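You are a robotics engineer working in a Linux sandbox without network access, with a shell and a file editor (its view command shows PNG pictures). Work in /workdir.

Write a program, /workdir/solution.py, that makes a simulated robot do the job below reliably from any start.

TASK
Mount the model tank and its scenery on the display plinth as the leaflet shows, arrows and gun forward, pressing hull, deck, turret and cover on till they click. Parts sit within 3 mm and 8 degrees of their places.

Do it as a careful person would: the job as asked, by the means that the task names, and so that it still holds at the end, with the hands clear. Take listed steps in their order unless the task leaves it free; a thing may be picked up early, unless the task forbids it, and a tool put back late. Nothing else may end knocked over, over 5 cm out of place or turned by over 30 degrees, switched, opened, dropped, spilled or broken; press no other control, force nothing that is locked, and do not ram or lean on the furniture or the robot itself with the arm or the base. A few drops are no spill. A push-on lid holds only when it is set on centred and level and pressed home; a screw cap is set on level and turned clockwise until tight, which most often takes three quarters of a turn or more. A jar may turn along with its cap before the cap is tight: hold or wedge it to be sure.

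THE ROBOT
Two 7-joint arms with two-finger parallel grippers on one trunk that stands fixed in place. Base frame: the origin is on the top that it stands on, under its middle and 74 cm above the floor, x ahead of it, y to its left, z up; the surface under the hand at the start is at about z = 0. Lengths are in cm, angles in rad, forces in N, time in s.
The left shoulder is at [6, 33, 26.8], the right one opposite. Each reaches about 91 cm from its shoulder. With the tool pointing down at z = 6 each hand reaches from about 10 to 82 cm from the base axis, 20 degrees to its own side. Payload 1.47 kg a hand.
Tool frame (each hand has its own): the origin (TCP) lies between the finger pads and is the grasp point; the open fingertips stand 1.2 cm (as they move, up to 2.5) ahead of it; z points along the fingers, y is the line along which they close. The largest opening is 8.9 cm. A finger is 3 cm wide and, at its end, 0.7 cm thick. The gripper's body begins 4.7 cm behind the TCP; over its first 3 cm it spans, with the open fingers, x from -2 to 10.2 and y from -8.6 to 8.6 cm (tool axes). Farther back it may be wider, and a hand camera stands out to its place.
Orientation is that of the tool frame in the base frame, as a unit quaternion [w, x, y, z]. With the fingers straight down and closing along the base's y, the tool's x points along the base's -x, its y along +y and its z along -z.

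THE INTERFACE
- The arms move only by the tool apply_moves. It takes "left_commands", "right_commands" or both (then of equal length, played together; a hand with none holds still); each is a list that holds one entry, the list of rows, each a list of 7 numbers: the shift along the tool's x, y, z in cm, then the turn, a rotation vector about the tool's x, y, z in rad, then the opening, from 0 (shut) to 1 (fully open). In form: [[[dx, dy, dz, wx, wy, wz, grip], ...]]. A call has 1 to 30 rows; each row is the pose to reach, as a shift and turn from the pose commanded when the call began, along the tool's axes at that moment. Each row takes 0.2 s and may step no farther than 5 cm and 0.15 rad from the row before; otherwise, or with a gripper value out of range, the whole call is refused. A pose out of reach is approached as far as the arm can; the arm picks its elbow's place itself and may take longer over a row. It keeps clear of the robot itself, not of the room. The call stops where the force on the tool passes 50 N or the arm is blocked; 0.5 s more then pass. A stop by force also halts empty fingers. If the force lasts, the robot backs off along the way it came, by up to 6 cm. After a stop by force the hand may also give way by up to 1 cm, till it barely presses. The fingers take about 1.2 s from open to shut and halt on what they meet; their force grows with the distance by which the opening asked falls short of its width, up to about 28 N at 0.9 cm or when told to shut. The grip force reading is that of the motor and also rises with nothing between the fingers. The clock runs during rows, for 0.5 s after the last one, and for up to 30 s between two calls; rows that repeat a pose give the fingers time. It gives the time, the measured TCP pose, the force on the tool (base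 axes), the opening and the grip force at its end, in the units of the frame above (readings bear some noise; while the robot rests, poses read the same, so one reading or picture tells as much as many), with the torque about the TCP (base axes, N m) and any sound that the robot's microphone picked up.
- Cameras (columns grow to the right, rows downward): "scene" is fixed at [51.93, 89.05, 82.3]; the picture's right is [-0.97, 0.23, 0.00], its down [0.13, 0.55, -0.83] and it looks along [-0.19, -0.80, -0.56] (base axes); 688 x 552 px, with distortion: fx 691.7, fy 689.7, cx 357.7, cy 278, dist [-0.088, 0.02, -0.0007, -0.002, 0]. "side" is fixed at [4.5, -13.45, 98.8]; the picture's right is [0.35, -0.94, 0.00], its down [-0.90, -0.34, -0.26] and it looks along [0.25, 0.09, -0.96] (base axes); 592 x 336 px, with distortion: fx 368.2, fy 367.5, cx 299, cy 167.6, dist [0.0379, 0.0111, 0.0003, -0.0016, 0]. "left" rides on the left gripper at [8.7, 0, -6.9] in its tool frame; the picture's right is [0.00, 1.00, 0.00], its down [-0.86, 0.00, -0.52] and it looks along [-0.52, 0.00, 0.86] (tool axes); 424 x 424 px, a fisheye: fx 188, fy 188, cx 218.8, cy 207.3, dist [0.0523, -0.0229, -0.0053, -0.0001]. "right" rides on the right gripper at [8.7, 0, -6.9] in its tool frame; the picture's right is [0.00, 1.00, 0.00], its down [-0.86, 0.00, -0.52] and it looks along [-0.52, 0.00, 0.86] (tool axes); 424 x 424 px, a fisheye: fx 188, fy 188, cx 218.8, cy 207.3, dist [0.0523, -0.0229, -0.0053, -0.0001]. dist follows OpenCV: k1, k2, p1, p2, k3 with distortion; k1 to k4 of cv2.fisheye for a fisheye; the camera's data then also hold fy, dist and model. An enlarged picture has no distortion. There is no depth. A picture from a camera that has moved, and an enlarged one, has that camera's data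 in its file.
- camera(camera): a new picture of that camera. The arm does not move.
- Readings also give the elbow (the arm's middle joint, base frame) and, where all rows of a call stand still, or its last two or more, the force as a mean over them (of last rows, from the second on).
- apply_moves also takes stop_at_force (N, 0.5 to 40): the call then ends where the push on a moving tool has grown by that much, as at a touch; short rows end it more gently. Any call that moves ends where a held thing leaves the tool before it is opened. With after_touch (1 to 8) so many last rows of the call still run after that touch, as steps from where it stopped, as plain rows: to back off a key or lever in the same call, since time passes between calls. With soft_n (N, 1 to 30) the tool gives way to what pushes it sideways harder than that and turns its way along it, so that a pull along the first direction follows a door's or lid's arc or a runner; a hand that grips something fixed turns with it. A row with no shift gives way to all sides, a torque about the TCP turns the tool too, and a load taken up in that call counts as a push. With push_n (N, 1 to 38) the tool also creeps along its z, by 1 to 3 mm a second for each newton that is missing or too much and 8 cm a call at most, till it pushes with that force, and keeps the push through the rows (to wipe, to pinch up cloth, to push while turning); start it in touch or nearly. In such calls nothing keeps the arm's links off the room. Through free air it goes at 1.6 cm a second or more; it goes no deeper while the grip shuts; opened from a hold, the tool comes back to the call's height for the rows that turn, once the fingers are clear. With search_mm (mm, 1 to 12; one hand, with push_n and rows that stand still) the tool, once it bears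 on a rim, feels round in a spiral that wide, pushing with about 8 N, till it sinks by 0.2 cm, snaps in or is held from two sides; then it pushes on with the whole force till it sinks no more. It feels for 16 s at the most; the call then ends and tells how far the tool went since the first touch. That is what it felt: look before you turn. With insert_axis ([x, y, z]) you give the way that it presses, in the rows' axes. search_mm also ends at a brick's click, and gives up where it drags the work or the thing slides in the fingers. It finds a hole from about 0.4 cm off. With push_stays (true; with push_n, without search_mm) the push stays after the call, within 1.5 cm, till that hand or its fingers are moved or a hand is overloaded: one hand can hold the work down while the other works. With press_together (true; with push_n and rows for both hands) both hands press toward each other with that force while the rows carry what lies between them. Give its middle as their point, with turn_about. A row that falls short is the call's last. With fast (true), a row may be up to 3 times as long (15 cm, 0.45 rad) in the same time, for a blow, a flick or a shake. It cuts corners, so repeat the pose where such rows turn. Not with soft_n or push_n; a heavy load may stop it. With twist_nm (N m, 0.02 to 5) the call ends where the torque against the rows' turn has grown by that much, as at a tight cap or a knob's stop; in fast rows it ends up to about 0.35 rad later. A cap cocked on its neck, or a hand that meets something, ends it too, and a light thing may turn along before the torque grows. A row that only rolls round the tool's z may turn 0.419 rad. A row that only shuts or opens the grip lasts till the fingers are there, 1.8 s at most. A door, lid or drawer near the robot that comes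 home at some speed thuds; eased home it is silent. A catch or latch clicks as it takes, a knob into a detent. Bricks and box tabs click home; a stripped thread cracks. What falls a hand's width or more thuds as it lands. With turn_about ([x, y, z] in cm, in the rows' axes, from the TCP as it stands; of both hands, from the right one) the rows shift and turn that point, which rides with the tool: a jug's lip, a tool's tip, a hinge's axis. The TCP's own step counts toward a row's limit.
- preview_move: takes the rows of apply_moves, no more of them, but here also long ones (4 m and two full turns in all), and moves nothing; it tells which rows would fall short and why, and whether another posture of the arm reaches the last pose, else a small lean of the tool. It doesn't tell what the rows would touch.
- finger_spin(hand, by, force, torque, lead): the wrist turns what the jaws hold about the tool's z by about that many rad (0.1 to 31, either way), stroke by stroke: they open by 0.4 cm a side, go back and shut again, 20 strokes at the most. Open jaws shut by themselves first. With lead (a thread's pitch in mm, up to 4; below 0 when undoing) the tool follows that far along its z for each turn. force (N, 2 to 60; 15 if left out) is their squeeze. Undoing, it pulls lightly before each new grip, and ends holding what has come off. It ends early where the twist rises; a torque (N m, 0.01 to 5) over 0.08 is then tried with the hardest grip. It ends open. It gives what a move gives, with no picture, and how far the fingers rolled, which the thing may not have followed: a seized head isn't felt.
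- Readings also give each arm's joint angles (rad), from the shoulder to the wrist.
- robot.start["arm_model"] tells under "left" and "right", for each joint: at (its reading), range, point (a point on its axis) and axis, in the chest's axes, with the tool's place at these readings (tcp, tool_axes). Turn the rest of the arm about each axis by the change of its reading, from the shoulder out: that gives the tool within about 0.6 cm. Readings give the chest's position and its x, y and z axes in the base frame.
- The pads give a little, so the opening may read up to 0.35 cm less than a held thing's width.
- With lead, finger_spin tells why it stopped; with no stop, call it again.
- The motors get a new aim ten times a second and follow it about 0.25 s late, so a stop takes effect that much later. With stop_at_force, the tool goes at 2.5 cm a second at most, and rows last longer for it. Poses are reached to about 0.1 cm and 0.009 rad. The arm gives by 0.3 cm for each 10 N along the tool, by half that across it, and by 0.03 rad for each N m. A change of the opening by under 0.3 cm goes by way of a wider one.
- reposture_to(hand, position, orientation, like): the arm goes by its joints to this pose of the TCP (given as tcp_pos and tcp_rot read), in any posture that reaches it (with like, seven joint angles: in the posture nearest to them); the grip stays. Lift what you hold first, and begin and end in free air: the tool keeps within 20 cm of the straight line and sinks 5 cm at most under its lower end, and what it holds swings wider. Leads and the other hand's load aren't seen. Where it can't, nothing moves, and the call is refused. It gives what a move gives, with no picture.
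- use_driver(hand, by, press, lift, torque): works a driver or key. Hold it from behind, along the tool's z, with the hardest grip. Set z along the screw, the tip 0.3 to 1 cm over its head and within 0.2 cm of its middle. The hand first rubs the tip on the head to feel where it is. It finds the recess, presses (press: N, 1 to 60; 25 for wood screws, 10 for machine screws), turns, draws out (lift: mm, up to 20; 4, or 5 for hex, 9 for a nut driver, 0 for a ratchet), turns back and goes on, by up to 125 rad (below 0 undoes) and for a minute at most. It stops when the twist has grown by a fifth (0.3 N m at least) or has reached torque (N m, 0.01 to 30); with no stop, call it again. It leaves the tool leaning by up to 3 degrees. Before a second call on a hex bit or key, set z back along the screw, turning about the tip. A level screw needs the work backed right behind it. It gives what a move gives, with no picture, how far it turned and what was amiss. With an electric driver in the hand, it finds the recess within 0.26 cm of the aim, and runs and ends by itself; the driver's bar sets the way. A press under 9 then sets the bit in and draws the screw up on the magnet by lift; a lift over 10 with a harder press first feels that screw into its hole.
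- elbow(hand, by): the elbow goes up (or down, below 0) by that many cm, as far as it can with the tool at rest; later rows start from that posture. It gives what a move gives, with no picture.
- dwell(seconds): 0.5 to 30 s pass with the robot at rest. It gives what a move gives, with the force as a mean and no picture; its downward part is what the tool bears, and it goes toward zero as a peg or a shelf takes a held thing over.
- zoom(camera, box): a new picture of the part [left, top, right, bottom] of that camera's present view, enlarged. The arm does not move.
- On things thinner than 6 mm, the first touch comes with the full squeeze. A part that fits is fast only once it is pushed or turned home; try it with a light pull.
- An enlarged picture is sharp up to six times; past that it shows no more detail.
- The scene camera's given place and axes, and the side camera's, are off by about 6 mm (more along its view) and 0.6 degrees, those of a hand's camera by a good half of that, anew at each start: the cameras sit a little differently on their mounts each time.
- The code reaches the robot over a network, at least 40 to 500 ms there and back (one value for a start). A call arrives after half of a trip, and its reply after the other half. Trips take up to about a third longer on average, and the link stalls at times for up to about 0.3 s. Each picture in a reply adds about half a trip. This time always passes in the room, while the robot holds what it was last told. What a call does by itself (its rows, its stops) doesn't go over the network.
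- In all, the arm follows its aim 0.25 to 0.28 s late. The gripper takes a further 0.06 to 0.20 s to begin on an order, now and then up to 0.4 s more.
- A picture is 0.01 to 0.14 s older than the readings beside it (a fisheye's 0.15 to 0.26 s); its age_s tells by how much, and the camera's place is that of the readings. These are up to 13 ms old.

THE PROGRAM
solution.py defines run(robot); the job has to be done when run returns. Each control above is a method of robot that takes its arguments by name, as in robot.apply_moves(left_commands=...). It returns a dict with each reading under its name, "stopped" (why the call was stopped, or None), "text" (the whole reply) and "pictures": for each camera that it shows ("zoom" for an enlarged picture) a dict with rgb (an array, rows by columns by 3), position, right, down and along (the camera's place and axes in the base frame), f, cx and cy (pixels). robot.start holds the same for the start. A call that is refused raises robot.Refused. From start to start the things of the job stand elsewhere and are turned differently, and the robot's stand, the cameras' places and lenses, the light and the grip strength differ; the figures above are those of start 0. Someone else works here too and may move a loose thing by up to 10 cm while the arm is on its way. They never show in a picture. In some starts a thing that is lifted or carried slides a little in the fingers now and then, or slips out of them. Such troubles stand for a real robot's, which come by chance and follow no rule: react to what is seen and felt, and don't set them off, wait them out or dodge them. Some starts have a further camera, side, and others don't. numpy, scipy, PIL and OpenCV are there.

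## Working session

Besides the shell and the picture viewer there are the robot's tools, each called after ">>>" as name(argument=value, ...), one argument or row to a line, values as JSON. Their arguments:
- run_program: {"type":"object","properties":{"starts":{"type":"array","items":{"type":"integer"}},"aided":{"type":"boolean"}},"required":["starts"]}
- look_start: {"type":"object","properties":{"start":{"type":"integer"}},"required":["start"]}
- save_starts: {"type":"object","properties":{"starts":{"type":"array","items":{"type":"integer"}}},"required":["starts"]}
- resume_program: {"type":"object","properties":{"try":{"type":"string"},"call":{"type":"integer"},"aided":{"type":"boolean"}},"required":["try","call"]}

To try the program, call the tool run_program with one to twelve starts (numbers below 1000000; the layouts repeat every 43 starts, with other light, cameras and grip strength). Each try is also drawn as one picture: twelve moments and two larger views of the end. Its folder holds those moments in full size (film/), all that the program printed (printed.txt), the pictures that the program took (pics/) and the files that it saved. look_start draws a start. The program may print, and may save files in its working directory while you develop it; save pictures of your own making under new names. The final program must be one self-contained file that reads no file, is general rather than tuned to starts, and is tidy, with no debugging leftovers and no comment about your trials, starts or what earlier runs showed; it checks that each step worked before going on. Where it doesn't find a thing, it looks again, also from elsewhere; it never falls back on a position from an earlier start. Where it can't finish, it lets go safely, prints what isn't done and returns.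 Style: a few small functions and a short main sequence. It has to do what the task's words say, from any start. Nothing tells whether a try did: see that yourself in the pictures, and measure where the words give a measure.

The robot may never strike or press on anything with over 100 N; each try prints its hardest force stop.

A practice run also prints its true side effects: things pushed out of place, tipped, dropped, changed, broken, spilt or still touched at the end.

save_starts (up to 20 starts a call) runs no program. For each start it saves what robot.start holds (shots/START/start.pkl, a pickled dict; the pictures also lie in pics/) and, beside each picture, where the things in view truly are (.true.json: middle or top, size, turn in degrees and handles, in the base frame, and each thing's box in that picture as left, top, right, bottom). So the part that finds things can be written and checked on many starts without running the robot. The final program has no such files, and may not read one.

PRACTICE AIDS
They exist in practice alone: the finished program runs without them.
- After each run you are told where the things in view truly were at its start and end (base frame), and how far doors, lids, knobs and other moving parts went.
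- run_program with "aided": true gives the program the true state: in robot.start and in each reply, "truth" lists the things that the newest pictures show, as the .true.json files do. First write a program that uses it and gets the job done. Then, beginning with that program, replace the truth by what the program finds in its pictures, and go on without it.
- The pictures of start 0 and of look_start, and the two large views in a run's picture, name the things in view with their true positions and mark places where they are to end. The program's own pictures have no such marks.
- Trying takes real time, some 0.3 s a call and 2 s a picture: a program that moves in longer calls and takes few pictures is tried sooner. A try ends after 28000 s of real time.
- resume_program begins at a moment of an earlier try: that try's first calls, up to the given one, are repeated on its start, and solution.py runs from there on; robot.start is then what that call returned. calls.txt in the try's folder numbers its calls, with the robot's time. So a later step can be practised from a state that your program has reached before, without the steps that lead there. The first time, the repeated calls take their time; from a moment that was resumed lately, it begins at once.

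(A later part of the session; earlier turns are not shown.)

```bash
cd /workdir/dev; cat src/5_arm.py; cat src/2_kit.py
```

```text
# ---------------------------------------------------------------- the arms

FULL_OPENING = 8.9
BASES = {"left": np.array([6, 33]), "right": np.array([6, -33])}
PARKED = {"left": (44, 48, 46, 0, 0), "right": (14, -70, 30, -1.4, 0)}
EASY_JOINTS = [0, -0.3, 0, 2.1, 0, 1.3, 0]
POSTS, POST_RADIUS = [(0, 0), *BASES.values()], 6.5     # the robot's mast and columns
LANE = 31           # x of the free lane between the robot and the leaflet
LEAFLET_FOOT = 43   # the leaflet is taken to lean back from here unless a part shows that there is more room
FAR_EDGE = 73       # x of the table's edge, where a wall may rise
CARRY = 7.4         # hand and load travel this high, above all parts

PROFILE = [(3.7, -15), (3, -9), (2.4, -4.8), (0, -4.8), (-2.4, -4.8), (-2.7, -7), (-3, -10), (-3.7, -15), (-4.5, -22)]
BODY = mirrored(*[(x, y, z) for x, z in PROFILE for y in (0, 2.6, 5.2)],                       # the gripper's housing,
                (-5.7, 1.6, -8.4), (-5.7, 0, -8.4), (-5.7, 1.6, -12),                          # its plug
                (9.8, 2, -6.7), (9.8, 0, -6.7), (11, 2, -8.8), (7, 1.5, -7), (4.5, 1.5, -7))   # and its camera


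def fingertip(opening):
    """How far the fingertips stand ahead of the TCP."""
    return sqrt(5.5 ** 2 - (opening / 2 - 0.9) ** 2) - 3


def fingers(opening):
    tip, half = fingertip(opening), opening / 2
    profile = [(half, tip), (half + 0.35, tip), (half + 0.7, tip), (half + 1.15, tip - 0.9), (half + 1.6, tip - 1.8),
               (half + 2.5, -1.5), (5.2 + 0.4 * opening, -4), (half, -2), (half, 0)]
    finger = np.array([(x, y, z) for x in np.linspace(-1.5, 1.5, 7) for y, z in profile])
    return [finger, finger * [1, -1, 1]]


def hand_points(opening):
    return np.vstack([*fingers(opening), BODY])


def room_gaps(points, foot=LEAFLET_FOOT):
    """How far the points keep from the leaflet or the wall ahead, and from each of the robot's posts."""
    ahead = (np.minimum(foot + 0.7 * points[:, 2], FAR_EDGE) - points[:, 0]).min()
    return np.array([ahead, *(norm(points[:, :2] - post, axis=1).min() - POST_RADIUS for post in POSTS)])


def room_cost(points, foot=LEAFLET_FOOT):
    return np.maximum(0, 1 - room_gaps(points, foot)) @ (2, 2, 3, 3)


def above(pose, shape, height=CARRY):
    """The pose raised till all of the shape that rides on the tool is at least that high."""
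    return raised(pose, max(0, height - moved(hand_frame(pose), shape)[:, 2].min()))


class Arm:
    def __init__(self, robot, side):
        self.robot, self.side, self.base = robot, side, BASES[side]
        self.lens = robot.start["pictures"][side]
        self.white = np.median(self.lens["rgb"][-55:-25, 180:260], axis=(0, 1))     # the gripper's white body
        self.mount_error, self.calibrated = np.zeros(6), False
        self.bias = np.eye(4)       # from the TCP's reading to where the camera's data put it
        self.grip, self.clicks = 1.0, 0     # clicks counts the catches that took in this try, less those that gave way
        self.load, self.hold = None, None   # the held part and its frame in the tool's
        self.tried = []             # the frames at which it has meant to grip
        self.stalls, self.tangled = 0, False    # how often it has fallen short, and whether it just has
        self.locate(robot.start)

    def locate(self, reply):
        """Takes the hand's pose from the readings alone."""
        self.read(reply)
        self.aim = self.at          # the commanded frame, from which rows count
        self.doubt = 0.01           # its variance
        self.pose = hand_pose(self.at)
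        roll = reply[f"{self.side}_joint angles"][6]
        wound = self.azimuth(self.pose) + (roll if self.side == "left" else -roll)
        self.pose[3] = wound + wrap(self.pose[3] - wound)

    def read(self, reply):
        w, *vector = reply[f"{self.side}_tcp_rot"]
        self.at = nudge([*reply[f"{self.side}_tcp_pos"], *Rotation.from_quat([*vector, w]).as_rotvec()]) @ self.bias
        self.opening = float(np.clip(reply[f"{self.side}_width"], 0, FULL_OPENING))
        self.elbow_height = reply[f"{self.side}_elbow"][2]
        self.clicks += str(reply.get("heard")).count("snap") - str(reply.get("heard")).count("pop")

    def clicked(self):
        return self.clicks > 0

    def shape(self):
        """Points of the hand and its load, in the tool frame."""
        return np.vstack([hand_points(self.opening), *self.load_pieces()])

    def load_pieces(self):
        return [moved(self.hold, piece) for piece in self.load.solids] if self.load else []

    def wrist(self, pose):
        """Where the wrist is from the shoulder."""
        x, y, z, yaw, tilt = pose
        return np.r_[(x, y) - self.base, z - 26.8] + 24.7 * np.r_[-sin(tilt) * cos(yaw), -sin(tilt) * sin(yaw), cos(tilt)]

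    def azimuth(self, pose):
        return atan2(*self.wrist(pose)[1::-1])

    def unwound(self, pose):
        """The same pose, with its yaw counted so that the wrist is turned by less than half a turn."""
        return np.r_[pose[:3], self.azimuth(pose) + wrap(pose[3] - self.azimuth(pose)), pose[4]]

    def strain(self, pose):
        """Grows as the pose folds, stretches or twists the arm, or lays it against the mast or a column."""
        wrist, twist = self.wrist(pose), abs(pose[3] - self.azimuth(pose))
        mast = norm(self.base + wrist[:2] * np.clip(-self.base @ wrist[:2] / (wrist[:2] @ wrist[:2]), 0, 1))
        other = norm(wrist[:2] + (0, 2 * self.base[1]))
        column = min(norm(0.64 * pose[:2] + 0.36 * (self.base + wrist[:2]) - base) for base in BASES.values())
        excess = np.maximum(0, (21 - norm(wrist[:2]), norm(wrist) - 64, 10 * (twist - 2.4),
                                13 - mast, 23 - other, 3 * (13 - column)))
        return 0.3 * excess @ excess + 0.1 * twist

    def distrust(self, hand):
        """Grows with each stall of the arm, and with each earlier try to grip at that frame."""
        return 1.5 * (self.stalls + sum(norm((hand - earlier) * (8, 8, 8, 0.5)) < 1.2 for earlier in self.tried))

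    def easy_near(self, pose):
        """The pose, shifted as little as it takes to make it easy and clear of the room."""
        def cost(shift):
            trial = pose + shift
            return 0.2 * norm(shift) + self.strain(trial) + 3 * room_cost(moved(hand_frame(trial), shape))

        shape = self.shape()
        return pose + min(((x, y, 0, 0, 0) for x, y in product(range(-21, 22, 3), repeat=2)), key=cost)

    def route(self, start, goal, shape):
        """Poses that lead up, across and down to the goal, by way of the lane where that is clearer."""
        goal, level = self.unwound(goal), min(max(start[2], goal[2]), 24)
        twists = [pose[3] - self.azimuth(pose) for pose in (start, goal)]

        def across(*vias):
            corners = np.array([start[:2], *vias, goal[:2]])
            poses = np.linspace(start, goal, 7)
            poses[:, 2] = np.maximum(poses[:, 2], level)
            for axis in (0, 1):
                poses[:, axis] = np.interp(range(7), np.linspace(0, 6, len(corners)), corners[:, axis])
            for pose in poses:
                pose[3] = np.clip(pose[3], *(self.azimuth(pose) + np.r_[min(-2.5, *twists), max(2.5, *twists)]))
            return poses

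        def cost(poses):
            cramped = max(room_cost(moved(hand_frame(pose), shape)) for pose in poses[1:-1])   # all ways share the ends
            return max(map(self.strain, poses)) + 3 * cramped + 0.02 * norm(np.diff(poses[:, :2], axis=0), axis=1).sum()

        ways = [across(), across((LANE, (start[1] + goal[1]) / 2)), across((LANE, start[1]), (LANE, goal[1]))]
        return [*min(ways, key=cost), goal]

    def rows(self, poses):
        rows, last = [], np.array([0, 0, 0, 1.0])
        for pose in poses:
            step = inv(self.aim) @ hand_frame(pose)
            turn = Rotation.from_matrix(step[:3, :3]).as_quat()
            last = turn if turn @ last > 0 else -turn
            vector = last[:3] * 2 * atan2(norm(last[:3]), last[3]) / (norm(last[:3]) + 1e-12)
            rows.append([float(value) for value in (*step[:3, 3], *vector, self.grip)])
        return {f"{self.side}_commands": [rows]}

    def reaches(self, poses):
        try:
            return "every row is in reach" in self.robot.preview_move(**self.rows(poses))["text"]
        except self.robot.Refused:
            return False

    def play(self, poses, **limits):
        """One call of rows. Tells whether it was stopped on the way."""
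        reply = self.robot.apply_moves(**self.rows(poses), **limits)
        self.read(reply)
        nearest = min(poses, key=lambda pose: norm(hand_frame(pose) - self.at))
        self.track(nearest if reply["stopped"] else poses[-1], "push_n" in limits)
        if self.load and self.opening < self.grip * FULL_OPENING + 0.1:
            part, self.load = self.load, None
            part.pose = frame(*self.pose[:2])
            raise Setback(f"the {part.name} slipped out of the fingers")
        if any("out of reach" in key for key in reply) and not reply["stopped"] and norm(self.pose - poses[-1]) > 0.3:
            self.stalls, self.tangled = self.stalls + 1, True
            raise Setback(f"the {self.side} arm fell short")
        return bool(reply["stopped"])

    def track(self, expected, crept=False):
        """Updates the commanded frame, weighing where it should be against where the hand has landed."""
        miss = difference(hand_pose(self.at), expected)
        astray = crept or norm(miss[:3]) > 0.3 or norm(miss[3:]) > 0.02
        self.doubt += astray + (0.003 * norm(expected - self.pose)) ** 2 + 0.012 ** 2
        trust = self.doubt / (self.doubt + 0.05 ** 2)
        self.doubt *= 1 - trust
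        self.aim = hand_frame(expected) @ nudge(trust * change_of(inv(hand_frame(expected)) @ self.at))
        self.pose = expected + miss * astray

    def move(self, *goals, step=4.0, **limits):
        """Goes through the goals in straight lines and comes to rest. Tells whether it was stopped."""
        poses = [self.pose]
        for goal in goals:
            change = goal - poses[-1]
            count = int(max(norm(change[:3]) / step, norm(change[3:]) / 0.13)) + 1
            poses.extend(np.linspace(poses[-1], goal, count + 1)[1:])
        poses = poses[1:] + poses[-1:] * 2
        return any(self.play(poses[i:i + 30], **limits) for i in range(0, len(poses), 30))

    def untangle(self):
        """Goes by its joints to an easy posture over the lane."""
        with suppress(Setback):
            self.move(above(self.pose, self.shape(), CARRY + 6))
        self.tangled = False
        self.locate(self.robot.reposture_to(hand=self.side, position=[LANE + 3, 0.8 * float(self.base[1]), 28],
                                            orientation=[0, 1, 0, 0], like=EASY_JOINTS))

    def travel(self, goal):
        """Goes to the goal by a clear route. On a long way down, or in beside the leaflet, it stops at a touch."""
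        if self.tangled:
            self.untangle()
        if self.elbow_height < 41:
            self.read(self.robot.elbow(hand=self.side, by=20))
        way = self.route(self.pose, np.array(goal, float), self.shape())
        free = len(way) - (2 if goal[0] > LEAFLET_FOOT + 12 else int(way[-2][2] > goal[2] + 5))
        if self.move(*way[:free]) or way[free:] and self.move(*way[free:], step=1, stop_at_force=8):
            raise Setback(f"the {self.side} arm was stopped on its way")

    def rise(self):
        self.move(above(self.pose, self.shape()), step=1.5)

    def touch(self, goal, force=1.5):
        """Creeps toward the goal till the hand bears on something. Gives its height over the goal."""
        self.move(raised(goal, -0.3), step=0.05, stop_at_force=force)
        return self.at[2, 3] - goal[2]

    def push(self, poses, force):
        """Goes through the poses while it pushes down."""
        self.play(poses, push_n=force, insert_axis=(-self.aim[2, :3]).tolist())

    def wiggle(self, centre, radii, force):
        """Pushes down lightly while it goes round the centre in a spiral."""
        spiral = [centre[:2] + radius * np.r_[cos(0.7 * i), sin(0.7 * i)] for i, radius in enumerate([*radii, 0, 0])]
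        self.push([np.r_[place, self.pose[2], centre[3:]] for place in spiral], force)

    def park(self):
        self.travel(PARKED[self.side])

    def open(self, opening=FULL_OPENING):
        before, self.grip = self.grip, min(1.0, opening / FULL_OPENING)
        if self.grip != before:
            self.read(self.robot.apply_moves(**{f"{self.side}_commands": [[[0, 0, 0, 0, 0, 0, self.grip]]]}))

    def ease(self):
        """Eases the shut fingers to a grip that suits a small part."""
        self.open(max(self.opening - 0.62, 0.6 * self.opening))

    def release(self):
        self.load = None
        self.open(self.opening + 0.8)
        self.rise()

    def abandon(self):
        """Lowers the load where it is and lets go."""
        self.move(raised(self.pose, -moved(self.at, self.shape())[:, 2].min()), step=0.3, stop_at_force=3)
        self.release()

    def look(self, points=None):
        """A new picture, enlarged round the points if any are given."""
        if points is None:
            picture = self.robot.camera(camera=self.side)["pictures"][self.side]
        else:
            edges = zoom_box(self.lens, self.at @ MOUNT @ nudge(self.mount_error), points)
            picture = self.robot.zoom(camera=self.side, box=edges)["pictures"]["zoom"]
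        view = View(picture, self.white, self.mount_error)
        opaque = fingers(self.opening) + ([] if self.load and self.load.clear else self.load_pieces())
        view.hide([moved(view.hand, piece) for piece in opaque])
        offset = nudge(change_of(inv(self.at) @ view.hand))
        self.bias, self.at, self.aim = self.bias @ offset, self.at @ offset, self.aim @ offset
        return view


# ---------------------------------------------------------------- the kit

ONE_WAY = [(0, 0), (pi, pi)]
EITHER_WAY = list(product((0, pi), repeat=2))
ANY_WAY = list(product(np.arange(8) * pi / 4, (pi / 2, -pi / 2)))

# Colours are RGB as shares of the table's.
TABLE, RIM, BLACK, SAND = (1, 1, 1), (0.55, 0.55, 0.55), (0.38, 0.37, 0.35), (0.92, 0.76, 0.51)
BRICK, MORTAR, BRASS, YELLOW = (0.59, 0.33, 0.26), (0.9, 0.71, 0.6), (0.86, 0.7, 0.34), (1.3, 1.07, 0.3)
BLUE, FIR, OLIVE, SOOT = (0.29, 0.43, 0.69), (0.21, 0.42, 0.21), (0.33, 0.35, 0.3), (0.25, 0.25, 0.25)
GREEN, GRILLE, LETTERING, GLASS = (0.45, 0.54, 0.39), (0.35, 0.4, 0.31), (0.6, 0.5, 0.28), (0.966, 1.035, 1)


@dataclass(eq=False)
class Part:
    """A part in its own frame: the origin is under its middle, and its front is toward -x."""
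    name: str
    pieces: list                # convex point sets that make up its outline
    paints: list                # (point set, colour) pairs that draw it, in this order
    tint: tuple                 # RGB weights under which it is brighter than its surroundings
    seat: tuple = (0, 0, 0)     # its place in the plinth's frame
    depth: float = 0.0          # how far it sinks into its seat
    width: float = 0.0          # between the fingers
    grip: float = 0.0           # height of the fingertips over its foot
    ways: list = None           # the hand's yaw on the part and over the plinth
    clicks: bool = False
    clear: bool = False
    falls: tuple = ()           # pitch and roll, in degrees, at which it can lie after a fall
    solids: list = None         # the room that it takes up, where that is more than the pieces
    par: float = 0.87           # the likeness at which a find is sure
    pose: np.ndarray = None     # where it was last seen
    likeness: float = 0.0       # how well it matched there
    known: bool = False         # it has been found at some time
    lost: bool = True           # it has to be looked for
    tries: int = 0
    misses: int = 0             # grips that have failed in a row

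    def __post_init__(self):
        self.solids = self.solids or self.pieces
        self.points = np.vstack(self.solids)
        self.spots = np.vstack([list(product(*map(np.linspace, s.min(0), s.max(0), (7, 3, 2)))) for s in self.solids])
        self.radius = norm(self.points[:, :2], axis=1).max()
        self.colour = self.paints[len(self.pieces) - 1][1]

    def was_near(self, pose):
        return self.known and norm(pose[:2, 3] - self.pose[:2, 3]) < 18

    def lying(self, pitch, roll):
        """Its frame when it lies on the table, turned by so many degrees."""
        turn = frame(0, 0, 0, 0, *np.radians([pitch, roll]))
        return frame(*-turn[:2, 2], -moved(turn, self.points)[:, 2].min()) @ turn

    def rests(self):
        """The frames in which it may lie; at first it stands."""
        return [np.eye(4), *(self.lying(*fall) for fall in self.falls * self.known)]

    def on_table(self):
        rests = *self.rests(), *(self.lying(pitch, 0) for pitch in (90, 180, 270))
        return any(np.allclose(self.pose[2], rest[2]) for rest in rests)

    def top(self):
        return moved(self.pose, self.points)[:, 2].max()


def painted(colour, *pieces):
    return [(piece, colour) for piece in pieces]


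def arrow(tip, z):
    return painted(YELLOW, mirrored((tip, 0, z), (tip + 1.38, 0.81, z)), box(1.7, 0.68, z, z, x=tip + 2.15))


def make_kit():
    """The plinth, and then the parts in the order of the leaflet."""
    base, ground = box(20.4, 6.4, 0, 1), box(19.31, 5.32, 1.1, 1.8)
    wall = [box(3.6, 1, 0, 0.4), *(box(3.47 - 0.475 * i, 0.69, 0.4, 1.555 + 0.239 * i) for i in range(4))]
    plate = [box(4.6, 0.8, 0, 0.4), box(4.6, 0.5, 0.4, 1.85)]
    drums = [box(2, 1.6, 0, 0.4), *(lathe((0.429, 0.4), (0.429, 1.72), x=x) for x in (-0.457, 0.457))]
    tree = [lathe((0.8, 0), (0.8, 0.4)), lathe((0.95, 0.7), (0.95, 1.4), (0.72, 2.4), (0.03, 4.2))]
    hull = [box(9.82, 4.1, 1.65, 1.8),
            mirrored((-5, 2, 1.4), (4.85, 2, 1.4), (-5, 2, 0.85), (4.85, 2, 0.85), (-3.7, 2, 0), (3.5, 2, 0))]
    deck = [mirrored((-4.92, 2.03, 0.33), (4.92, 2.03, 0.33), (-3.35, 1.94, 1), (4.84, 1.94, 1)), box(8.7, 2.5, 0, 0.3)]
    octagon = [(-2.34, 0.69), (-1.33, 1.66), (1.12, 1.66), (2.34, 1.245)]
    turret = [mirrored(*[(x, y, z) for x, y in octagon for z in (0.35, 1.2)]), box(5.9, 0.22, 0.8, 1, x=-5.25)]
    sight, rim = box(0.25, 0.25, 1.5, 1.5, -1.15, 0.68), box(19.8, 5.8, 0, 0.15)
    case = box(19.8, 5.8, 0, 5.8)
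    bars = [bar * (side, side, 1) for bar in (box(20, 0.4, 0, 0.3, y=2.8), box(0.4, 6, 0, 0.3, x=9.8)) for side in (1, -1)]
    return [
        Part("plinth", [ground], [(base, BLACK), (ground, SAND), *arrow(-1.61, 1.8)], (0.5, 0.5, -1),
             width=6.4, grip=0.15, solids=[base, ground]),
        Part("wall", wall, [*painted(BRICK, *wall), (box(2.8, 0.6, 2.1, 2.1), MORTAR)], (1, -0.7, -0.7),
             (-7.2, 1.7, 1.3), 0.5, 0.71, 0.75, EITHER_WAY, falls=((0, 95), (0, 180)), par=0.82),
        Part("name plate", plate, [*painted(BRASS, *plate), (box(3.8, 0, 0.85, 1.4), LETTERING)], (0.5, 0.5, -1.2),
             (-6.9, -1.8, 1.3), 0.5, 0.53, 0.75, EITHER_WAY, falls=((0, 96),), par=0.82),
        Part("drums", drums, painted(BLUE, *drums), (-1, -0.3, 1),
             (7.99, -1.33, 1.3), 0.5, 0.83, 0.75, EITHER_WAY, falls=((0, 106), (95, 0), (0, 180))),
        Part("tree", tree, list(zip(tree, (SAND, FIR))), (-0.4, 0.2, -0.6),
             (8.1, 1.3, 1.3), 0.5, 2.0, 0.7, ANY_WAY, falls=((0, 99),)),
        Part("hull", hull, painted(OLIVE, *hull) + arrow(-2.77, 0.63), (-0.4, 0, -0.4),
             (0.85, 0, 1.8), 0.25, 4.09, 0.6, ONE_WAY, clicks=True, falls=((0, 90),)),
        Part("deck", deck, [*painted(GREEN, *deck), (box(2.4, 3, 1, 1, x=3.2), GRILLE)], (-0.5, 1, -0.8),
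             (0.85, 0, 3.27), 0.3, 3.96, 0.48, ONE_WAY, clicks=True),
        Part("turret", turret, [*painted(GREEN, *turret), (sight, SOOT)], (-0.5, 1, -0.8),
             (0.63, 0, 3.9), 0.37, 3.43, 0.48, ONE_WAY, clicks=True, falls=((0, 90),),
             solids=[turret[0], box(5.9, 1.6, 0.35, 1.2, x=-5.25), box(2, 2, 0, 1.5)]),
        Part("cover", [rim], [(case, GLASS), *painted(RIM, *bars)], (-0.3, -0.3, -0.3),
             (0, 0, 1), 0.8, 5.82, 3.0, EITHER_WAY, clicks=True, clear=True,
             falls=((0, 90), (0, 180)), solids=[case], par=0.68),
    ]
```

```bash
cd /workdir/dev; cat src/1_geometry.py src/4_search.py; cat harness.py res.py one.py; ls /workdir | tail -20
```

```text
"""Mounts the model tank and its scenery on the display plinth.

Parts are found by colour and outline with the hand cameras, gripped across their sides and lowered
into their seats by touch. Lengths are in cm and angles in rad. A frame is a 4 x 4 matrix. A hand's
pose is (x, y, z, yaw, tilt): yaw is the side on which its camera is, and tilt raises the camera.
"""
from contextlib import suppress
from dataclasses import dataclass
from itertools import combinations_with_replacement, islice, product
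from math import atan2, cos, pi, sin, sqrt

import cv2
import numpy as np
from numpy.linalg import inv, norm
from scipy.ndimage import gaussian_filter1d, map_coordinates
from scipy.optimize import least_squares
from scipy.spatial.transform import Rotation


class Setback(Exception):
    """A step did not work, but may when it is tried again."""


# ---------------------------------------------------------------- geometry

def frame(x=0.0, y=0.0, z=0.0, yaw=0.0, pitch=0.0, roll=0.0):
    matrix = np.eye(4)
    matrix[:3, :3] = Rotation.from_euler("ZYX", [yaw, pitch, roll]).as_matrix()
    matrix[:3, 3] = x, y, z
    return matrix


def nudge(change):
    """The frame of a shift and a rotation vector."""
    matrix = np.eye(4)
    matrix[:3, :3] = cv2.Rodrigues(np.array(change[3:], float))[0]
    matrix[:3, 3] = change[:3]
    return matrix


def change_of(matrix):
    return np.r_[matrix[:3, 3], Rotation.from_matrix(matrix[:3, :3]).as_rotvec()]


def moved(matrix, points):
    return np.asarray(points) @ matrix[:3, :3].T + matrix[:3, 3]


def hand_frame(pose):
    return frame(*pose[:4], -pose[4], pi)


def hand_pose(matrix):
    return np.r_[matrix[:3, 3], atan2(matrix[0, 1], -matrix[1, 1]), atan2(matrix[2, 0], -matrix[2, 2])]


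def raised(pose, height):
    return pose + np.array([0, 0, height, 0, 0])


def wrap(angle):
    return (angle + pi) % (2 * pi) - pi


def difference(pose, other):
    return np.r_[pose[:3] - other[:3], wrap(pose[3:] - other[3:])]


def mirrored(*points):
    return np.r_[points, np.multiply(points, [1, -1, 1])].astype(float)


def box(length, width, low, high, x=0.0, y=0.0):
    return np.array(list(product((x - length / 2, x + length / 2), (y - width / 2, y + width / 2), (low, high))))


def lathe(*rings, x=0.0):
    """A round body, given by (radius, height) pairs."""
    return np.array([(x + r * cos(a), r * sin(a), z) for r, z in rings for a in np.arange(20) * pi / 10])


# ---------------------------------------------------------------- finding by colour

OPPONENTS = np.array([[0.25, 2.4, 0.6], [0.25, -3.3, 0.6], [0.25, 0.9, -1.2]], np.float32)


def signature(rgb):
    """Brightness, redness and yellowness on a log scale, with strong ones damped; all are zero for the table."""
    signs = np.log((rgb + 0.1) / 1.1) @ OPPONENTS
    return signs / np.sqrt(1 + 0.4 * (signs ** 2).sum(-1, keepdims=True))


def overhead(view, part, grid, cell):
    """The signatures at a level grid of points, and how well each of them is seen."""
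    pixels = view.project(grid).astype(np.float32)
    blur = 0.01 + 0.3 * np.median(norm(np.diff(pixels, axis=0), axis=2))
    rgb = cv2.remap(cv2.GaussianBlur(view.rgb, (0, 0), blur), pixels, None, cv2.INTER_LINEAR)
    seen = cv2.remap(1 - view.hidden, pixels, None, cv2.INTER_NEAREST).astype(np.float32)
    table = cv2.morphologyEx(rgb[..., 2], cv2.MORPH_CLOSE, np.ones((int(8 / cell) | 1,) * 2))
    signs = signature(rgb / np.maximum(table, 0.45)[..., None])
    if part.clear:  # all that shows of it is a thin rim and a faint green tinge
        rim = cv2.morphologyEx(signs[..., 0], cv2.MORPH_BLACKHAT, np.ones((int(1 / cell) | 1,) * 2))
        tinge = np.median(np.r_[0, signs[seen > 0, 1]]) - cv2.medianBlur(signs[..., 1], 5)
        signs = np.dstack([-0.35 * np.clip((rim - 0.012) / 0.04, 0, 1),
                           np.float32(np.interp(tinge, (0.01, 0.03, 0.1, 0.15), (0, -0.18, -0.18, 0))),
                           0.3 * norm(signs, axis=2)])
    else:           # hues that the part does not have count less
        hues = signature(np.float32([colour for _, colour in part.paints]))
        kinship = (signs @ hues.T / norm(hues, axis=1)).max(2) / (norm(signs, axis=2) + 1e-6)
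        signs *= np.clip(4 * kinship - 2.7, 0.55, 1)[..., None]
    backdrop = cv2.remap(view.backdrop, pixels, None, cv2.INTER_NEAREST, borderValue=TABLE)
    before = (backdrop != TABLE).any(2)     # there, only a change from the expected colour to the part's counts
    hue, behind = signature(np.float32(part.colour)), signature(backdrop[before])
    apart = norm(hue - behind, axis=1) + 1e-6
    share = (norm(signs[before] - behind, axis=1) - norm(signs[before] - hue, axis=1)) / apart
    signs[before] = np.outer(np.clip(0.5 + share, 0, 1), hue)
    seen[before] *= (apart > 0.17) & (not part.clear)
    return signs * seen[..., None], seen


def drawing(view, part, pose, middle, radius, cell):
    """How the part at that pose would look on the grid round `middle`, and the area that it spans."""
    eye, count = view.eye, 2 * radius + 1
    rgb, area = np.ones((3 * count, 3 * count, 3), np.float32), np.zeros((count, count), np.float32)
    for piece, colour in part.paints:
        rays = moved(pose, piece) - eye
        cells = (eye + rays * (middle[2] - eye[2]) / rays[:, 2:] - middle)[:, :2] / cell + radius
        fill(rgb, 3 * cells + 1, colour)
        fill(area, cells, 1)
    margin = cv2.getStructuringElement(cv2.MORPH_ELLIPSE, (2 * int(1.3 / cell) + 1,) * 2)
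    return signature(cv2.blur(rgb, (5, 5))[1::3, 1::3]), cv2.dilate(area, margin)


def matches(views, part, poses, reach):
    """Slides drawings of the part at these poses over the table. Yields likeness (up to 1) and pose, best first."""
    middle = np.r_[poses[0][:2, 3], moved(poses[0], part.pieces[-1])[:, 2].mean()]
    size = norm(np.vstack(part.pieces), axis=1).max() + 2
    cell = 0.25 if reach[0] > 10 else size / 60
    radius = int(size / cell)
    xs, ys = (np.arange(-int(r / cell) - radius, int(r / cell) + radius + 1) * cell for r in reach)
    likeness = np.zeros((len(poses), len(ys) - 2 * radius, len(xs) - 2 * radius), np.float32)
    for view in views:
        signs, seen = overhead(view, part, middle + np.stack(np.meshgrid(xs, ys, 0), -1)[:, :, 0], cell)
        weights = np.dstack([0.3 + 0.7 * seen, (signs ** 2).sum(2)])
        for k, pose in enumerate(poses):
            drawn, area = drawing(view, part, pose, middle, radius, cell)
            likeness[k] += (2 * cv2.matchTemplate(signs, drawn, cv2.TM_CCORR)
                            / cv2.matchTemplate(weights, np.dstack([(drawn ** 2).sum(2), area]), cv2.TM_CCORR))
    while True:
        k, j, i = np.unravel_index(likeness.argmax(), likeness.shape)
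        yield likeness[k, j, i] / len(views), shifted(poses[k], xs[i + radius], ys[j + radius], 0)
        likeness[:, max(0, j - radius):j + radius, max(0, i - radius):i + radius] = 0


def settled(views, part, pose):
    """The best match that is found by raising and tilting the part from that pose."""
    changes = np.array(list(product((0, -1, 1), repeat=4))) * (0.5, 0.25, 0.17, 0.1)
    for step in (1, 1, 1, 0.5, 0.5, 0.25):
        poses = [frame(z=z) @ pose @ nudge([0, 0, 0, *turn]) for z, *turn in step * changes]
        likeness, pose = next(matches(views, part, [p for p in poses if moved(p, part.points)[:, 2].min() > -0.2], (1, 1)))
    return likeness, pose


def stood_on_end(views, part, place):
    """The best match with the part on its end. So tall a thing is drawn anew after each shift."""
    middle, finds = frame(*part.points.mean(0)), [(0, frame(*place) @ part.lying(90, 0))]
    for reach, step in (9, 15), (6, 15), (4, 15), (2, 15), (1, 2), (0.5, 2), (0.3, 1):
        turns = [finds[-1][1] @ middle @ frame(roll=turn) @ inv(middle) for turn in np.radians(np.arange(-12, 12) * step)]
        finds.append(next(matches(views, part, turns, (reach, reach))))
    return max(finds, key=lambda find: find[0])


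def shows_top(views, part, pose):
    """Tells whether the mark on the part's top is there."""
    mark, colour = part.paints[len(part.pieces)]
    due, shares = signature(np.float32(colour)) - signature(np.float32(part.colour)), []
    for view in views:
        fitted, signs = fit(view, part, pose), signature(view.rgb)
        on_mark, on_body = (signs[view.mask([moved(fitted, piece)]) > 0] for piece in (mark, part.pieces[0]))
        if len(on_mark):
            shares.append((on_mark.mean(0) - np.median(on_body, axis=0)) @ due / (due @ due))
    return not shares or np.mean(shares) > 0.35


def all_ways(part, place, levels=(0,), turns=72):
    """The poses in which the part may lie at that place."""
    return [frame(*place, level, turn * 2 * pi / turns) @ rest
            for level in levels for rest in part.rests() for turn in range(turns)]


def sweep(view, part):
    """The likeliest places of the part in the strip of the table under a lookout, out to well past where it was."""
    middle = 28, view.eye[1] - 3
    reach = max(22 if part.clear else 32, part.pose[0, 3] + 11 - middle[0] if part.known else 0)
    return matches([view], part, all_ways(part, middle, turns=48), (reach, 17))




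# ================================================================ DEV HARNESS
import pickle, time, traceback, builtins
TN={'plinth':'display plinth','wall':'miniature brick wall','name plate':'name plate','drums':'miniature oil drums','tree':'miniature fir tree','hull':'tracked lower hull','deck':'model deck','turret':'model turret','cover':'clear display cover'}
TRUTH={}; PICS=[]; LOG=[]; CALLS=[0]; JOB=[]; TAG=['']; AIDED=[0]
np.set_printoptions(precision=3,suppress=True,linewidth=200)
def log(*a): LOG.append('[%d] '%CALLS[0]+' '.join(str(x) for x in a))
def print(*a): log('PRINT',*a,'%.2f'%LAST[0][0] if 'no longer' in a[0] else ''); builtins.print(*a)
def true_pose(name):
    t=TRUTH.get(TN[name])
    if t is None: return None
    return frame(*t['centre'][:2],max(0,t['foot_top_z'][0]) if t['foot_top_z'][0]>.3 else 0,np.radians(t['yaw']))@frame({'hull':.08,'turret':2.9}.get(name,0))
def brief(T): return None if T is None else np.r_[T[:3,3],np.degrees(Rotation.from_matrix(T[:3,:3]).as_euler('ZYX'))].round(2)
def tr(name):
    t=TRUTH.get(TN[name]); return None if t is None else (t['centre'],t['yaw'],t['tilt'],t['foot_top_z'])
class Spy:
    def __init__(s,robot):
        s.last=dict(robot.start); s.robot=robot; s.start=robot.start; s.Refused=robot.Refused; s.note(robot.start)
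    def note(s,o):
        for t in o.get('truth') or []:
            old=TRUTH.get(t['name']); held=[TN[a.load.name] for j in JOB for a in j.arms if a.load]
            if old and t['name'] in TN.values() and t['name'] not in held and (norm(np.subtract(old['centre'],t['centre']))>.19): (t['name']==TN['plinth'] or not any(TN[p.name]==t['name'] for j in JOB for p in j.seats)) and log('MOVED',t['name'],old['centre'],old['yaw'],'->',t['centre'],t['yaw'],t['tilt'])
            TRUTH[t['name']]=t
    def __getattr__(s,name):
        def call(**kw):
            o=getattr(s.robot,name)(**kw)
            if name=='preview_move':
                if 'every row' not in o['text']: log('preview',list(kw)[0][:5],o['text'][28:110].replace('\n',' '))
                return o
            CALLS[0]+=1; s.note(o); s.last.update(o)
            for sd in ('left','right'):
                if sd+'_commands' in kw and o[sd+'_elbow'][2]<34: log('WARN elbow',sd,o[sd+'_elbow'],o[sd+'_tcp_pos'],o[sd+'_joint angles'])
            if 'leant' in o['text']: log('WARN',[l for l in o['text'].split('\n') if 'leant' in l])
            side=next((k.split('_')[0] for k in kw if k.endswith('_commands')),None)
            if side and (o['stopped'] and 'force on the tool changed' not in o['stopped'] or o.get('heard') and o['heard']!='snap' or any('out of reach' in k for k in o) or VERBOSE):
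                log('  ',side,np.array(o[side+'_tcp_pos']),'F',o[side+'_force'],'w',o[side+'_width'],str(o['stopped'])[:70],'HEARD '+str(o['heard']) if o.get('heard') else '',['SHORT' for k in o if 'out of reach' in k] or '')
            return o
        return call
VERBOSE=False
def wrap_method(cls,name,after=None,before=None):
    f=getattr(cls,name)
    def g(self,*a,**k):
        if before: before(self,*a,**k)
        r=f(self,*a,**k)
        if after: after(self,r,*a,**k)
        return r
    setattr(cls,name,g)
def keep(arm,view,*a,**k):
    p=dict(view.picture); p['rgb']=cv2.imencode('.png',p['rgb'])[1]
    st=[f.name for f in traceback.extract_stack() if f.name not in('g','keep','run','<module>')][-4:]
    PICS.append(dict(pic=p,side=arm.side,call=CALLS[0],opening=arm.opening,truth=dict(TRUTH),err=arm.mount_error,load=arm.load and arm.load.name,hold=arm.hold,stack=st,tag=TAG[0],poses={q.name:q.pose for q in JOB[0].kit}))
wrap_method(Arm,'look',keep)
wrap_method(Job,'__init__',lambda j,r,*a:JOB.append(j))
wrap_method(Job,'calibrate',lambda j,r:log('calibrated',j.arm.side,j.arm.mount_error,err(j.plinth)))
wrap_method(Job,'work_on',lambda j,r,p:p in j.seats and (AIDED[0] and j.arm.look(moved(j.others(None)[p],p.points)),log('DONE',p.name,rel(p))) or not r and log('GAVE UP',p.name,tr(p.name)),lambda j,p,*a:TAG[0]!=p.name and (TAG.__setitem__(0,p.name),log('=====',p.name,'t',getattr(j.right.robot,'last',{}).get('time_s') if CALLS[0] else 0)))
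wrap_method(Job,'drag',lambda j,r,p:log('DRAGGED',brief(p.pose)[:3],tr(p.name)))
wrap_method(Job,'make_room',lambda j,r,p:log('WARN make_room',r,tr('plinth'),tr(p.name)))
wrap_method(Job,'in_seat',lambda j,r,p:(not r or LAST[0][0]<.6) and log('WARN in_seat',p.name,'%.2f'%LAST[0][0],rel(p)))
wrap_method(Arm,'untangle',lambda a,r:log('WARN untangled',a.side))
def err(p,pose=None):
    t=true_pose(p.name); pose=p.pose if pose is None else pose
    if t is None: return brief(pose).tolist()
    if tr(p.name)[2]>5 or not upright(pose): return brief(level_under(p,pose))[:4].tolist(),'up' if upright(pose) else 'lying',tr(p.name)
    return 'err',brief(inv(t)@pose)[:4].tolist()
wrap_method(Job,'inspect',lambda j,r,p,pl:log('inspect',p.name,pl.round(0),'%.2f'%r[0],'LOW' if r[0]<p.par else '',err(p,r[1])))
LAST=[0]
_matches=matches
def matches(*a):
    for x in _matches(*a): LAST[0]=x; yield x
wrap_method(Job,'measure',lambda j,r,p:log('measure',p.name,'%.2f'%LAST[0][0],'fit moved %.2f'%norm((p.pose-LAST[0][1])[:2,3]),err(p)))
wrap_method(Job,'choose',lambda j,r,p,c,l:log('choose',l,r and (j.arm.side,hand_pose(p.pose@r.grip).round(2).tolist(),hand_pose(r.goal@r.grip).round(2).tolist(),round(j.ranked(p,p.pose,[r])[0][0],1))))
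wrap_method(Job,'pick',lambda j,r,p,c:log('picked w',j.arm.opening,j.arm.robot.last[j.arm.side+'_finger_force'],round(j.arm.grip*8.9,2)))
wrap_method(Job,'put_down',lambda j,r,g:log('put_down',brief(g),tr(TAG[0])))
wrap_method(Arm,'touch',lambda a,r,g,f=0:log('   touch %.2f'%r,a.robot.last[a.side+'_force'],a.clicks,rel(next(p for p in JOB[0].kit if p.name==TAG[0]))))
wrap_method(Arm,'wiggle',lambda a,r,g,rr,f:log('   wiggle %d %.2f'%(len(rr),a.at[2,3]-g[2]),a.clicks))
wrap_method(Job,'press',lambda j,r,p,h:log('PRESSED',p.name,j.arm.clicks,rel(p)))
def rel(p):
    if true_pose('plinth') is None or true_pose(p.name) is None: return ''
    return 'off',(brief(inv(true_pose('plinth')@frame(*p.seat))@true_pose(p.name))[:4]).tolist(),'tilt',tr(p.name)[2]
HELD={}
def after_play(arm,r,poses,**k):
    if arm.load and TN[arm.load.name] in TRUTH:
        t=TRUTH[TN[arm.load.name]]; p=np.r_[moved(inv(arm.at),t['centre']),t['tilt']]
        old=HELD.get(id(arm.load))
        if old is None or old[1]!=GRASPS[0] or abs(p-old[0])[:3].max()>.17 or abs(p-old[0])[3]>1:
            if old is not None and old[1]==GRASPS[0]: log('SLID',arm.load.name,(p-old[0]).round(2),'hand tilt %.2f'%arm.pose[4],'z %.1f'%arm.pose[2],'tilt',t['tilt'])
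            HELD[id(arm.load)]=(p,GRASPS[0])
    if r and 'stop_at_force' in k and 'touch' not in [f.name for f in traceback.extract_stack()]: log('WARN guard',(arm.at[:3,3]-poses[-1][:3]).round(2),k['stop_at_force'],'F',arm.robot.last[arm.side+'_force'])
GRASPS=[0]
def after_open(arm,r,w=9):
    if 'click'==traceback.extract_stack()[-3].name and w<arm.opening-.05: log('light grip',arm.robot.last[arm.side+'_finger_force'])
    if w==0:
        GRASPS[0]+=1
        for q in JOB[0].kit:
            t=TRUTH.get(TN[q.name])
            if t: HELD[id(q)]=(np.r_[moved(inv(arm.at),t['centre']),t['tilt']],GRASPS[0])
wrap_method(Arm,'play',after_play); wrap_method(Arm,'open',after_open)
_run=run
def run(robot):
    t=time.time(); c=time.process_time(); AIDED[0]='truth' in robot.start
    try: _run(Spy(robot))
    except Exception: log('CRASH',traceback.format_exc()); builtins.print('CRASH')
    finally:
        log('END real %.0f cpu %.0f pics %d'%(time.time()-t,time.process_time()-c,len(PICS)))
        open('log.txt','w').write('\n'.join(LOG)+'\n'); pickle.dump(PICS,open('views.pkl','wb'))


def survey(self):
    self.look_out(self.arm.pose[1]) if False else None
    for y in (-45, -20, 5, 25):
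        self.look_out(y); self.arm.look()
    T = true_pose('plinth')
    for p in self.kit:
        t = TRUTH[TN[p.name]]
        p.pose, p.known, p.lost = frame(*t['centre'][:2]), True, True
        if p is self.plinth: p.pose = T
        elif t['foot_top_z'][0] > .5 and norm((inv(T) @ true_pose(p.name))[:2, 3] - p.seat[:2]) < 1.5 and t['tilt'] < 50:
            self.note_mounted(p, frame(*p.seat)); p.lost = False
            continue
        elif t['tilt'] < 3: p.pose, p.lost, p.likeness = true_pose(p.name), False, .9
        self.places.append(p.pose[:2, 3])
    self.unsure = True
    self.waiting()[0].tries = 1
    log('RESUMED', [p.name for p in self.seats])
Job.survey = survey
_run2 = run
def run(robot):
    robot.start.update(robot.apply_moves(right_commands=[[[0,0,0,0,0,0,1.0]]], left_commands=[[[0,0,0,0,0,0,1.0]]]))
    robot.start["pictures"] = {s: robot.camera(camera=s)["pictures"][s] for s in ("left", "right")}
    _run2(robot)

_work_on = Job.work_on; TARGET = []
def work_on(self, part):
    ok = _work_on(self, part)
    return ok and not (TARGET and TARGET[0] in self.seats)
Job.work_on = work_on
def survey2(self):
    survey(self); TARGET.append(self.waiting()[0])
Job.survey = survey2
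dev
pics
runs
shots
solution.py
start0
```

```bash
cd /workdir; ls runs | tail -12; cut -c1-200 runs/087*/log.txt | head -70; cat dev/off.py | head -60
```

```text
083_start31
083_start37
083_start5
083_start9
084_start5
085_start9
086_start9
087_start5
088_start12
089_start26
090_start3
091_start16
[0] ===== wall t 0
[10] RESUMED ['wall', 'name plate']
[16] inspect plinth [31. -9.] 0.95  ('err', [-0.02, -0.33, 0.0, 0.0])
[18] measure plinth 0.94 fit moved 0.15 ('err', [0.13, -0.28, 0.0, -0.43])
[19] WARN in_seat wall 0.59 ('off', [0.02, 0.01, 0.0, 0.0], 'tilt', 0)
[21] DONE wall ('off', [0.02, 0.01, 0.0, 0.0], 'tilt', 0)
[21] ===== drums t 379.7
[27] inspect drums [30. -4.] 0.92  ([30.5, -4.27, 0.0, 120.0], 'lying', ([30.3, -4.0, 0.9], 121.0, 180, [0.0, 1.8]))
[27] choose 9 None
[27] choose 9 None
[40] calibrated right [-0.047 -0.247  0.109 -0.    -0.002 -0.003] ('err', [0.0, -0.06, 0.0, -0.4])
[41] choose 40 ('right', [29.82, -3.58, 4.4, 2.36, 0.21], [23.82, -3.58, 4.4, 2.36, 0.21], np.float64(8.2))
[44] measure drums 0.91 fit moved 0.01 ([30.38, -4.08, 0.0, 122.03], 'lying', ([30.3, -4.0, 0.9], 121.0, 180, [0.0, 1.8]))
[47]    touch 1.17 [-0.4, 0.4, 1.0] 0 ('off', [-4.9, 5.79, -1.3, 81.0], 'tilt', 180)
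[48] MOVED miniature oil drums [30.3, -4.0, 0.9] 121.0 -> [24.4, -4.0, 0.9] 121.0 179
[49] DRAGGED [24.5  -4.27  1.72] ([24.4, -4.0, 0.9], 121.0, 180, [0.0, 1.8])
[56] inspect drums [24. -4.] 0.95  ([24.38, -4.07, 0.0, 120.0], 'lying', ([24.4, -4.0, 0.9], 121.0, 180, [0.0, 1.8]))
[56] choose 9 None
[56] choose 9 None
[56] WARN make_room False ([30.8, -9.4, 1.2], 40.0, 0, [0.0, 2.4]) ([24.4, -4.0, 0.9], 121.0, 180, [0.0, 1.8])
[57] choose 40 ('right', [25.06, -3.39, 4.4, 0.79, 0.21], [29.3, 0.85, 4.4, 0.79, 0.21], np.float64(8.0))
[60] measure drums 0.86 fit moved 0.05 ([24.36, -4.12, 0.0, 121.5], 'lying', ([24.4, -4.0, 0.9], 121.0, 180, [0.0, 1.8]))
[63]    touch 1.17 [0.5, 1.2, 0.5] 0 ('off', [-9.5, 9.64, -1.3, 81.0], 'tilt', 180)
[64] MOVED miniature oil drums [24.3, -4.0, 0.9] 121.0 -> [28.7, 0.3, 0.9] 121.0 180
[65] DRAGGED [28.62  0.17  1.72] ([28.7, 0.3, 0.9], 121.0, 180, [0.0, 1.8])
[72] inspect drums [29.  0.] 0.96  ([28.68, 0.23, 0.0, 120.0], 'lying', ([28.7, 0.3, 0.9], 121.0, 180, [0.0, 1.8]))
[72] choose 9 None
[72] choose 9 None
[73] choose 40 ('right', [29.37, 0.91, 4.4, 0.79, 0.21], [25.12, -3.33, 4.4, 0.79, 0.21], np.float64(7.9))
[76] measure drums 0.87 fit moved 0.04 ([28.72, 0.2, 0.0, 121.23], 'lying', ([28.7, 0.3, 0.9], 121.0, 180, [0.0, 1.8]))
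[79]    touch 1.18 [0.3, -0.7, 0.8] 0 ('off', [-3.36, 10.11, -1.3, 81.0], 'tilt', 180)
[80] MOVED miniature oil drums [28.7, 0.3, 0.9] 121.0 -> [27.8, -0.6, 0.9] 121.0 180
[81] DRAGGED [24.44 -4.01  1.72] ([27.8, -0.6, 0.9], 121.0, 180, [0.0, 1.8])
[88] inspect drums [28. -1.] 0.95  ([27.75, -0.69, 0.0, 120.0], 'lying', ([27.8, -0.6, 0.9], 121.0, 180, [0.0, 1.8]))
[88] choose 9 None
[88] choose 9 None
[88] WARN make_room False ([30.8, -9.4, 1.2], 40.0, 0, [0.0, 2.4]) ([27.8, -0.6, 0.9], 121.0, 180, [0.0, 1.8])
[89] choose 40 ('right', [27.75, 0.27, 4.4, 1.57, 0.21], [23.51, -3.97, 4.4, 1.57, 0.21], np.float64(8.1))
[92] measure drums 0.89 fit moved 0.05 ([27.76, -0.74, 0.0, 118.55], 'lying', ([27.8, -0.6, 0.9], 121.0, 180, [0.0, 1.8]))
[95]    touch 1.18 [0.8, -0.1, 0.7] 0 ('off', [-4.71, 10.06, -1.3, 81.0], 'tilt', 180)
[96] MOVED miniature oil drums [27.7, -0.6, 0.9] 121.0 -> [23.6, -4.9, 0.9] 121.0 179
[97] DRAGGED [23.51 -4.93  1.72] ([23.5, -4.9, 0.9], 121.0, 180, [0.0, 1.8])
[104] inspect drums [24. -5.] 0.95  ([23.5, -4.95, 0.0, 120.0], 'lying', ([23.5, -4.9, 0.9], 121.0, 180, [0.0, 1.8]))
[104] choose 9 None
[104] choose 9 None
[105] choose 40 ('right', [23.5, -3.99, 4.4, 1.57, 0.21], [27.74, 0.26, 4.4, 1.57, 0.21], np.float64(8.0))
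[108] measure drums 0.86 fit moved 0.07 ([23.53, -5.01, 0.0, 117.94], 'lying', ([23.5, -4.9, 0.9], 121.0, 180, [0.0, 1.8]))
[110] MOVED miniature oil drums [23.5, -4.9, 0.9] 121.0 -> [30.1, -0.8, 0.9] 123.0 180
[112]    touch -0.24 [0.3, -0.1, -0.2] 0 ('off', [-3.0, 8.37, -1.3, 83.0], 'tilt', 180)
[113]    right [24.19 -3.32  2.69] F [-0.5, -0.2, -0.7] w 0.0 stopped in row 6 (right hand): the force on the tool passed its limit   
[114] DRAGGED [27.74 -0.71  1.72] ([30.1, -0.8, 0.9], 123.0, 180, [0.0, 1.8])
[121] inspect drums [30. -1.] 0.95  ([30.07, -0.88, 0.0, 125.0], 'lying', ([30.1, -0.8, 0.9], 123.0, 180, [0.0, 1.8]))
[121] choose 9 None
[121] choose 9 None
[121] WARN make_room False ([30.8, -9.4, 1.2], 40.0, 0, [0.0, 2.4]) ([30.1, -0.8, 0.9], 123.0, 180, [0.0, 1.8])
[122] choose 40 ('right', [31.03, -0.88, 4.4, -0.0, 0.21], [25.49, -3.17, 4.4, -0.0, 0.21], np.float64(8.1))
[125] measure drums 0.89 fit moved 0.02 ([30.07, -0.92, 0.0, 122.21], 'lying', ([30.1, -0.8, 0.9], 123.0, 180, [0.0, 1.8]))
[128]    touch 1.17 [-0.4, 0.2, 0.5] 0 ('off', [-3.0, 8.37, -1.3, 83.0], 'tilt', 180)
[129] MOVED miniature oil drums [30.1, -0.8, 0.9] 123.0 -> [25.7, -2.4, 0.9] 123.0 180
[130] DRAGGED [24.52 -3.17  1.72] ([25.7, -2.4, 0.9], 123.0, 180, [0.0, 1.8])
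[137] inspect drums [26. -2.] 0.95  ([25.68, -2.51, 0.0, 125.0], 'lying', ([25.7, -2.4, 0.9], 123.0, 180, [0.0, 1.8]))
[137] choose 9 None
[137] choose 9 None
[138] choose 40 ('right', [25.68, -1.54, 4.4, 1.57, 0.21], [21.44, -5.79, 4.4, 1.57, 0.21], np.float64(8.2))
[141] measure drums 0.89 fit moved 0.10 ([25.7, -2.54, 0.0, 119.92], 'lying', ([25.7, -2.4, 0.9], 123.0, 180, [0.0, 1.8]))
[144]    touch 1.18 [-0.8, -0.6, 0.2] 0 ('off', [-7.4, 9.97, -1.3, 83.0], 'tilt', 180)
[145] MOVED miniature oil drums [25.7, -2.4, 0.9] 123.0 -> [24.5, -3.7, 0.9] 123.0 180
[146] DRAGGED [21.44 -6.75  1.72] ([24.5, -3.7, 0.9], 123.0, 180, [0.0, 1.8])
[153] inspect drums [24. -4.] 0.95  ([24.45, -3.73, 0.0, 125.0], 'lying', ([24.5, -3.7, 0.9], 123.0, 180, [0.0, 1.8]))
[153] choose 9 None
import sys,pickle,glob; sys.path.insert(0,'/workdir/dev')
from sol import *
np.set_printoptions(precision=3,suppress=True,linewidth=200)
TN={'plinth':'display plinth','wall':'miniature brick wall','name plate':'name plate','drums':'miniature oil drums','tree':'miniature fir tree','hull':'tracked lower hull','deck':'model deck','turret':'model turret','cover':'clear display cover'}
KIT={p.name:p for p in make_kit()}
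def load(run,start='*'):
    out=[]
    for f in sorted(glob.glob('/workdir/runs/%03d_start%s/views.pkl'%(run,start))):
        V=pickle.load(open(f,'rb'))
        for v in V: v['run']=run; v['start']=int(f.split('start')[1].split('/')[0])
        out+=V
    return out
WH={}
def white(v):
    k=v['run'],v['start'],v['side']
    if k not in WH: WH[k]=np.median(cv2.imread('/workdir/runs/%03d_start%d/pics/000_%s.png'%k)[-55:-25,180:260,::-1],axis=(0,1))
    return WH[k]
def mkview(v,err=None,load=True):
    p=dict(v['pic'],rgb=cv2.imdecode(v['pic']['rgb'],-1))
    hid=[moved(v['hold'],q) for q in KIT[v['load']].pieces] if load and v['load'] and v['load']!='cover' else []
    w=View(p,white(v),v['err'] if err is None else err); w.hide([moved(w.hand,q) for q in (*fingers(v['opening']),*hid)]); return w
def true_pose(v,name):
    t=v['truth'].get(TN[name])
    if t is None: return None
    return frame(*t['centre'][:2],t['foot_top_z'][0] if t['foot_top_z'][0]>.3 else 0,np.radians(t['yaw']))@frame({'hull':.08,'turret':2.9}.get(name,0))
def brief(T): return np.r_[T[:3,3],np.degrees(Rotation.from_matrix(T[:3,:3]).as_euler('ZYX'))].round(3)
def draw(view,items=(),text='',sc=1.0,gain=1.2):
    im=cv2.resize(np.clip(view.rgb[...,::-1]*170*gain,0,255).astype(np.uint8),None,fx=sc,fy=sc,interpolation=cv2.INTER_CUBIC if sc>1 else cv2.INTER_AREA)
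    for part,pose in items:
        pts,n=outline(view,part,pose)
        for q in view.project(moved(pose,pts))[::2]: cv2.circle(im,tuple(np.round(((q+.5)*sc-.5)*16).astype(int).tolist()),10,(255,0,255),-1,cv2.LINE_AA,4)
    cv2.putText(im,text,(3,13),0,.45,(0,255,255))
    return im
def sheet(ims,cols,out='/workdir/dev/t.png'):
    ims=list(ims); h=max(i.shape[0] for i in ims); w=max(i.shape[1] for i in ims)
    ims=[cv2.copyMakeBorder(i,0,h-i.shape[0],0,w-i.shape[1],0) for i in ims]
    while len(ims)%cols: ims.append(ims[0]*0)
    cv2.imwrite(out,np.vstack([np.hstack(ims[i:i+cols]) for i in range(0,len(ims),cols)]))
```

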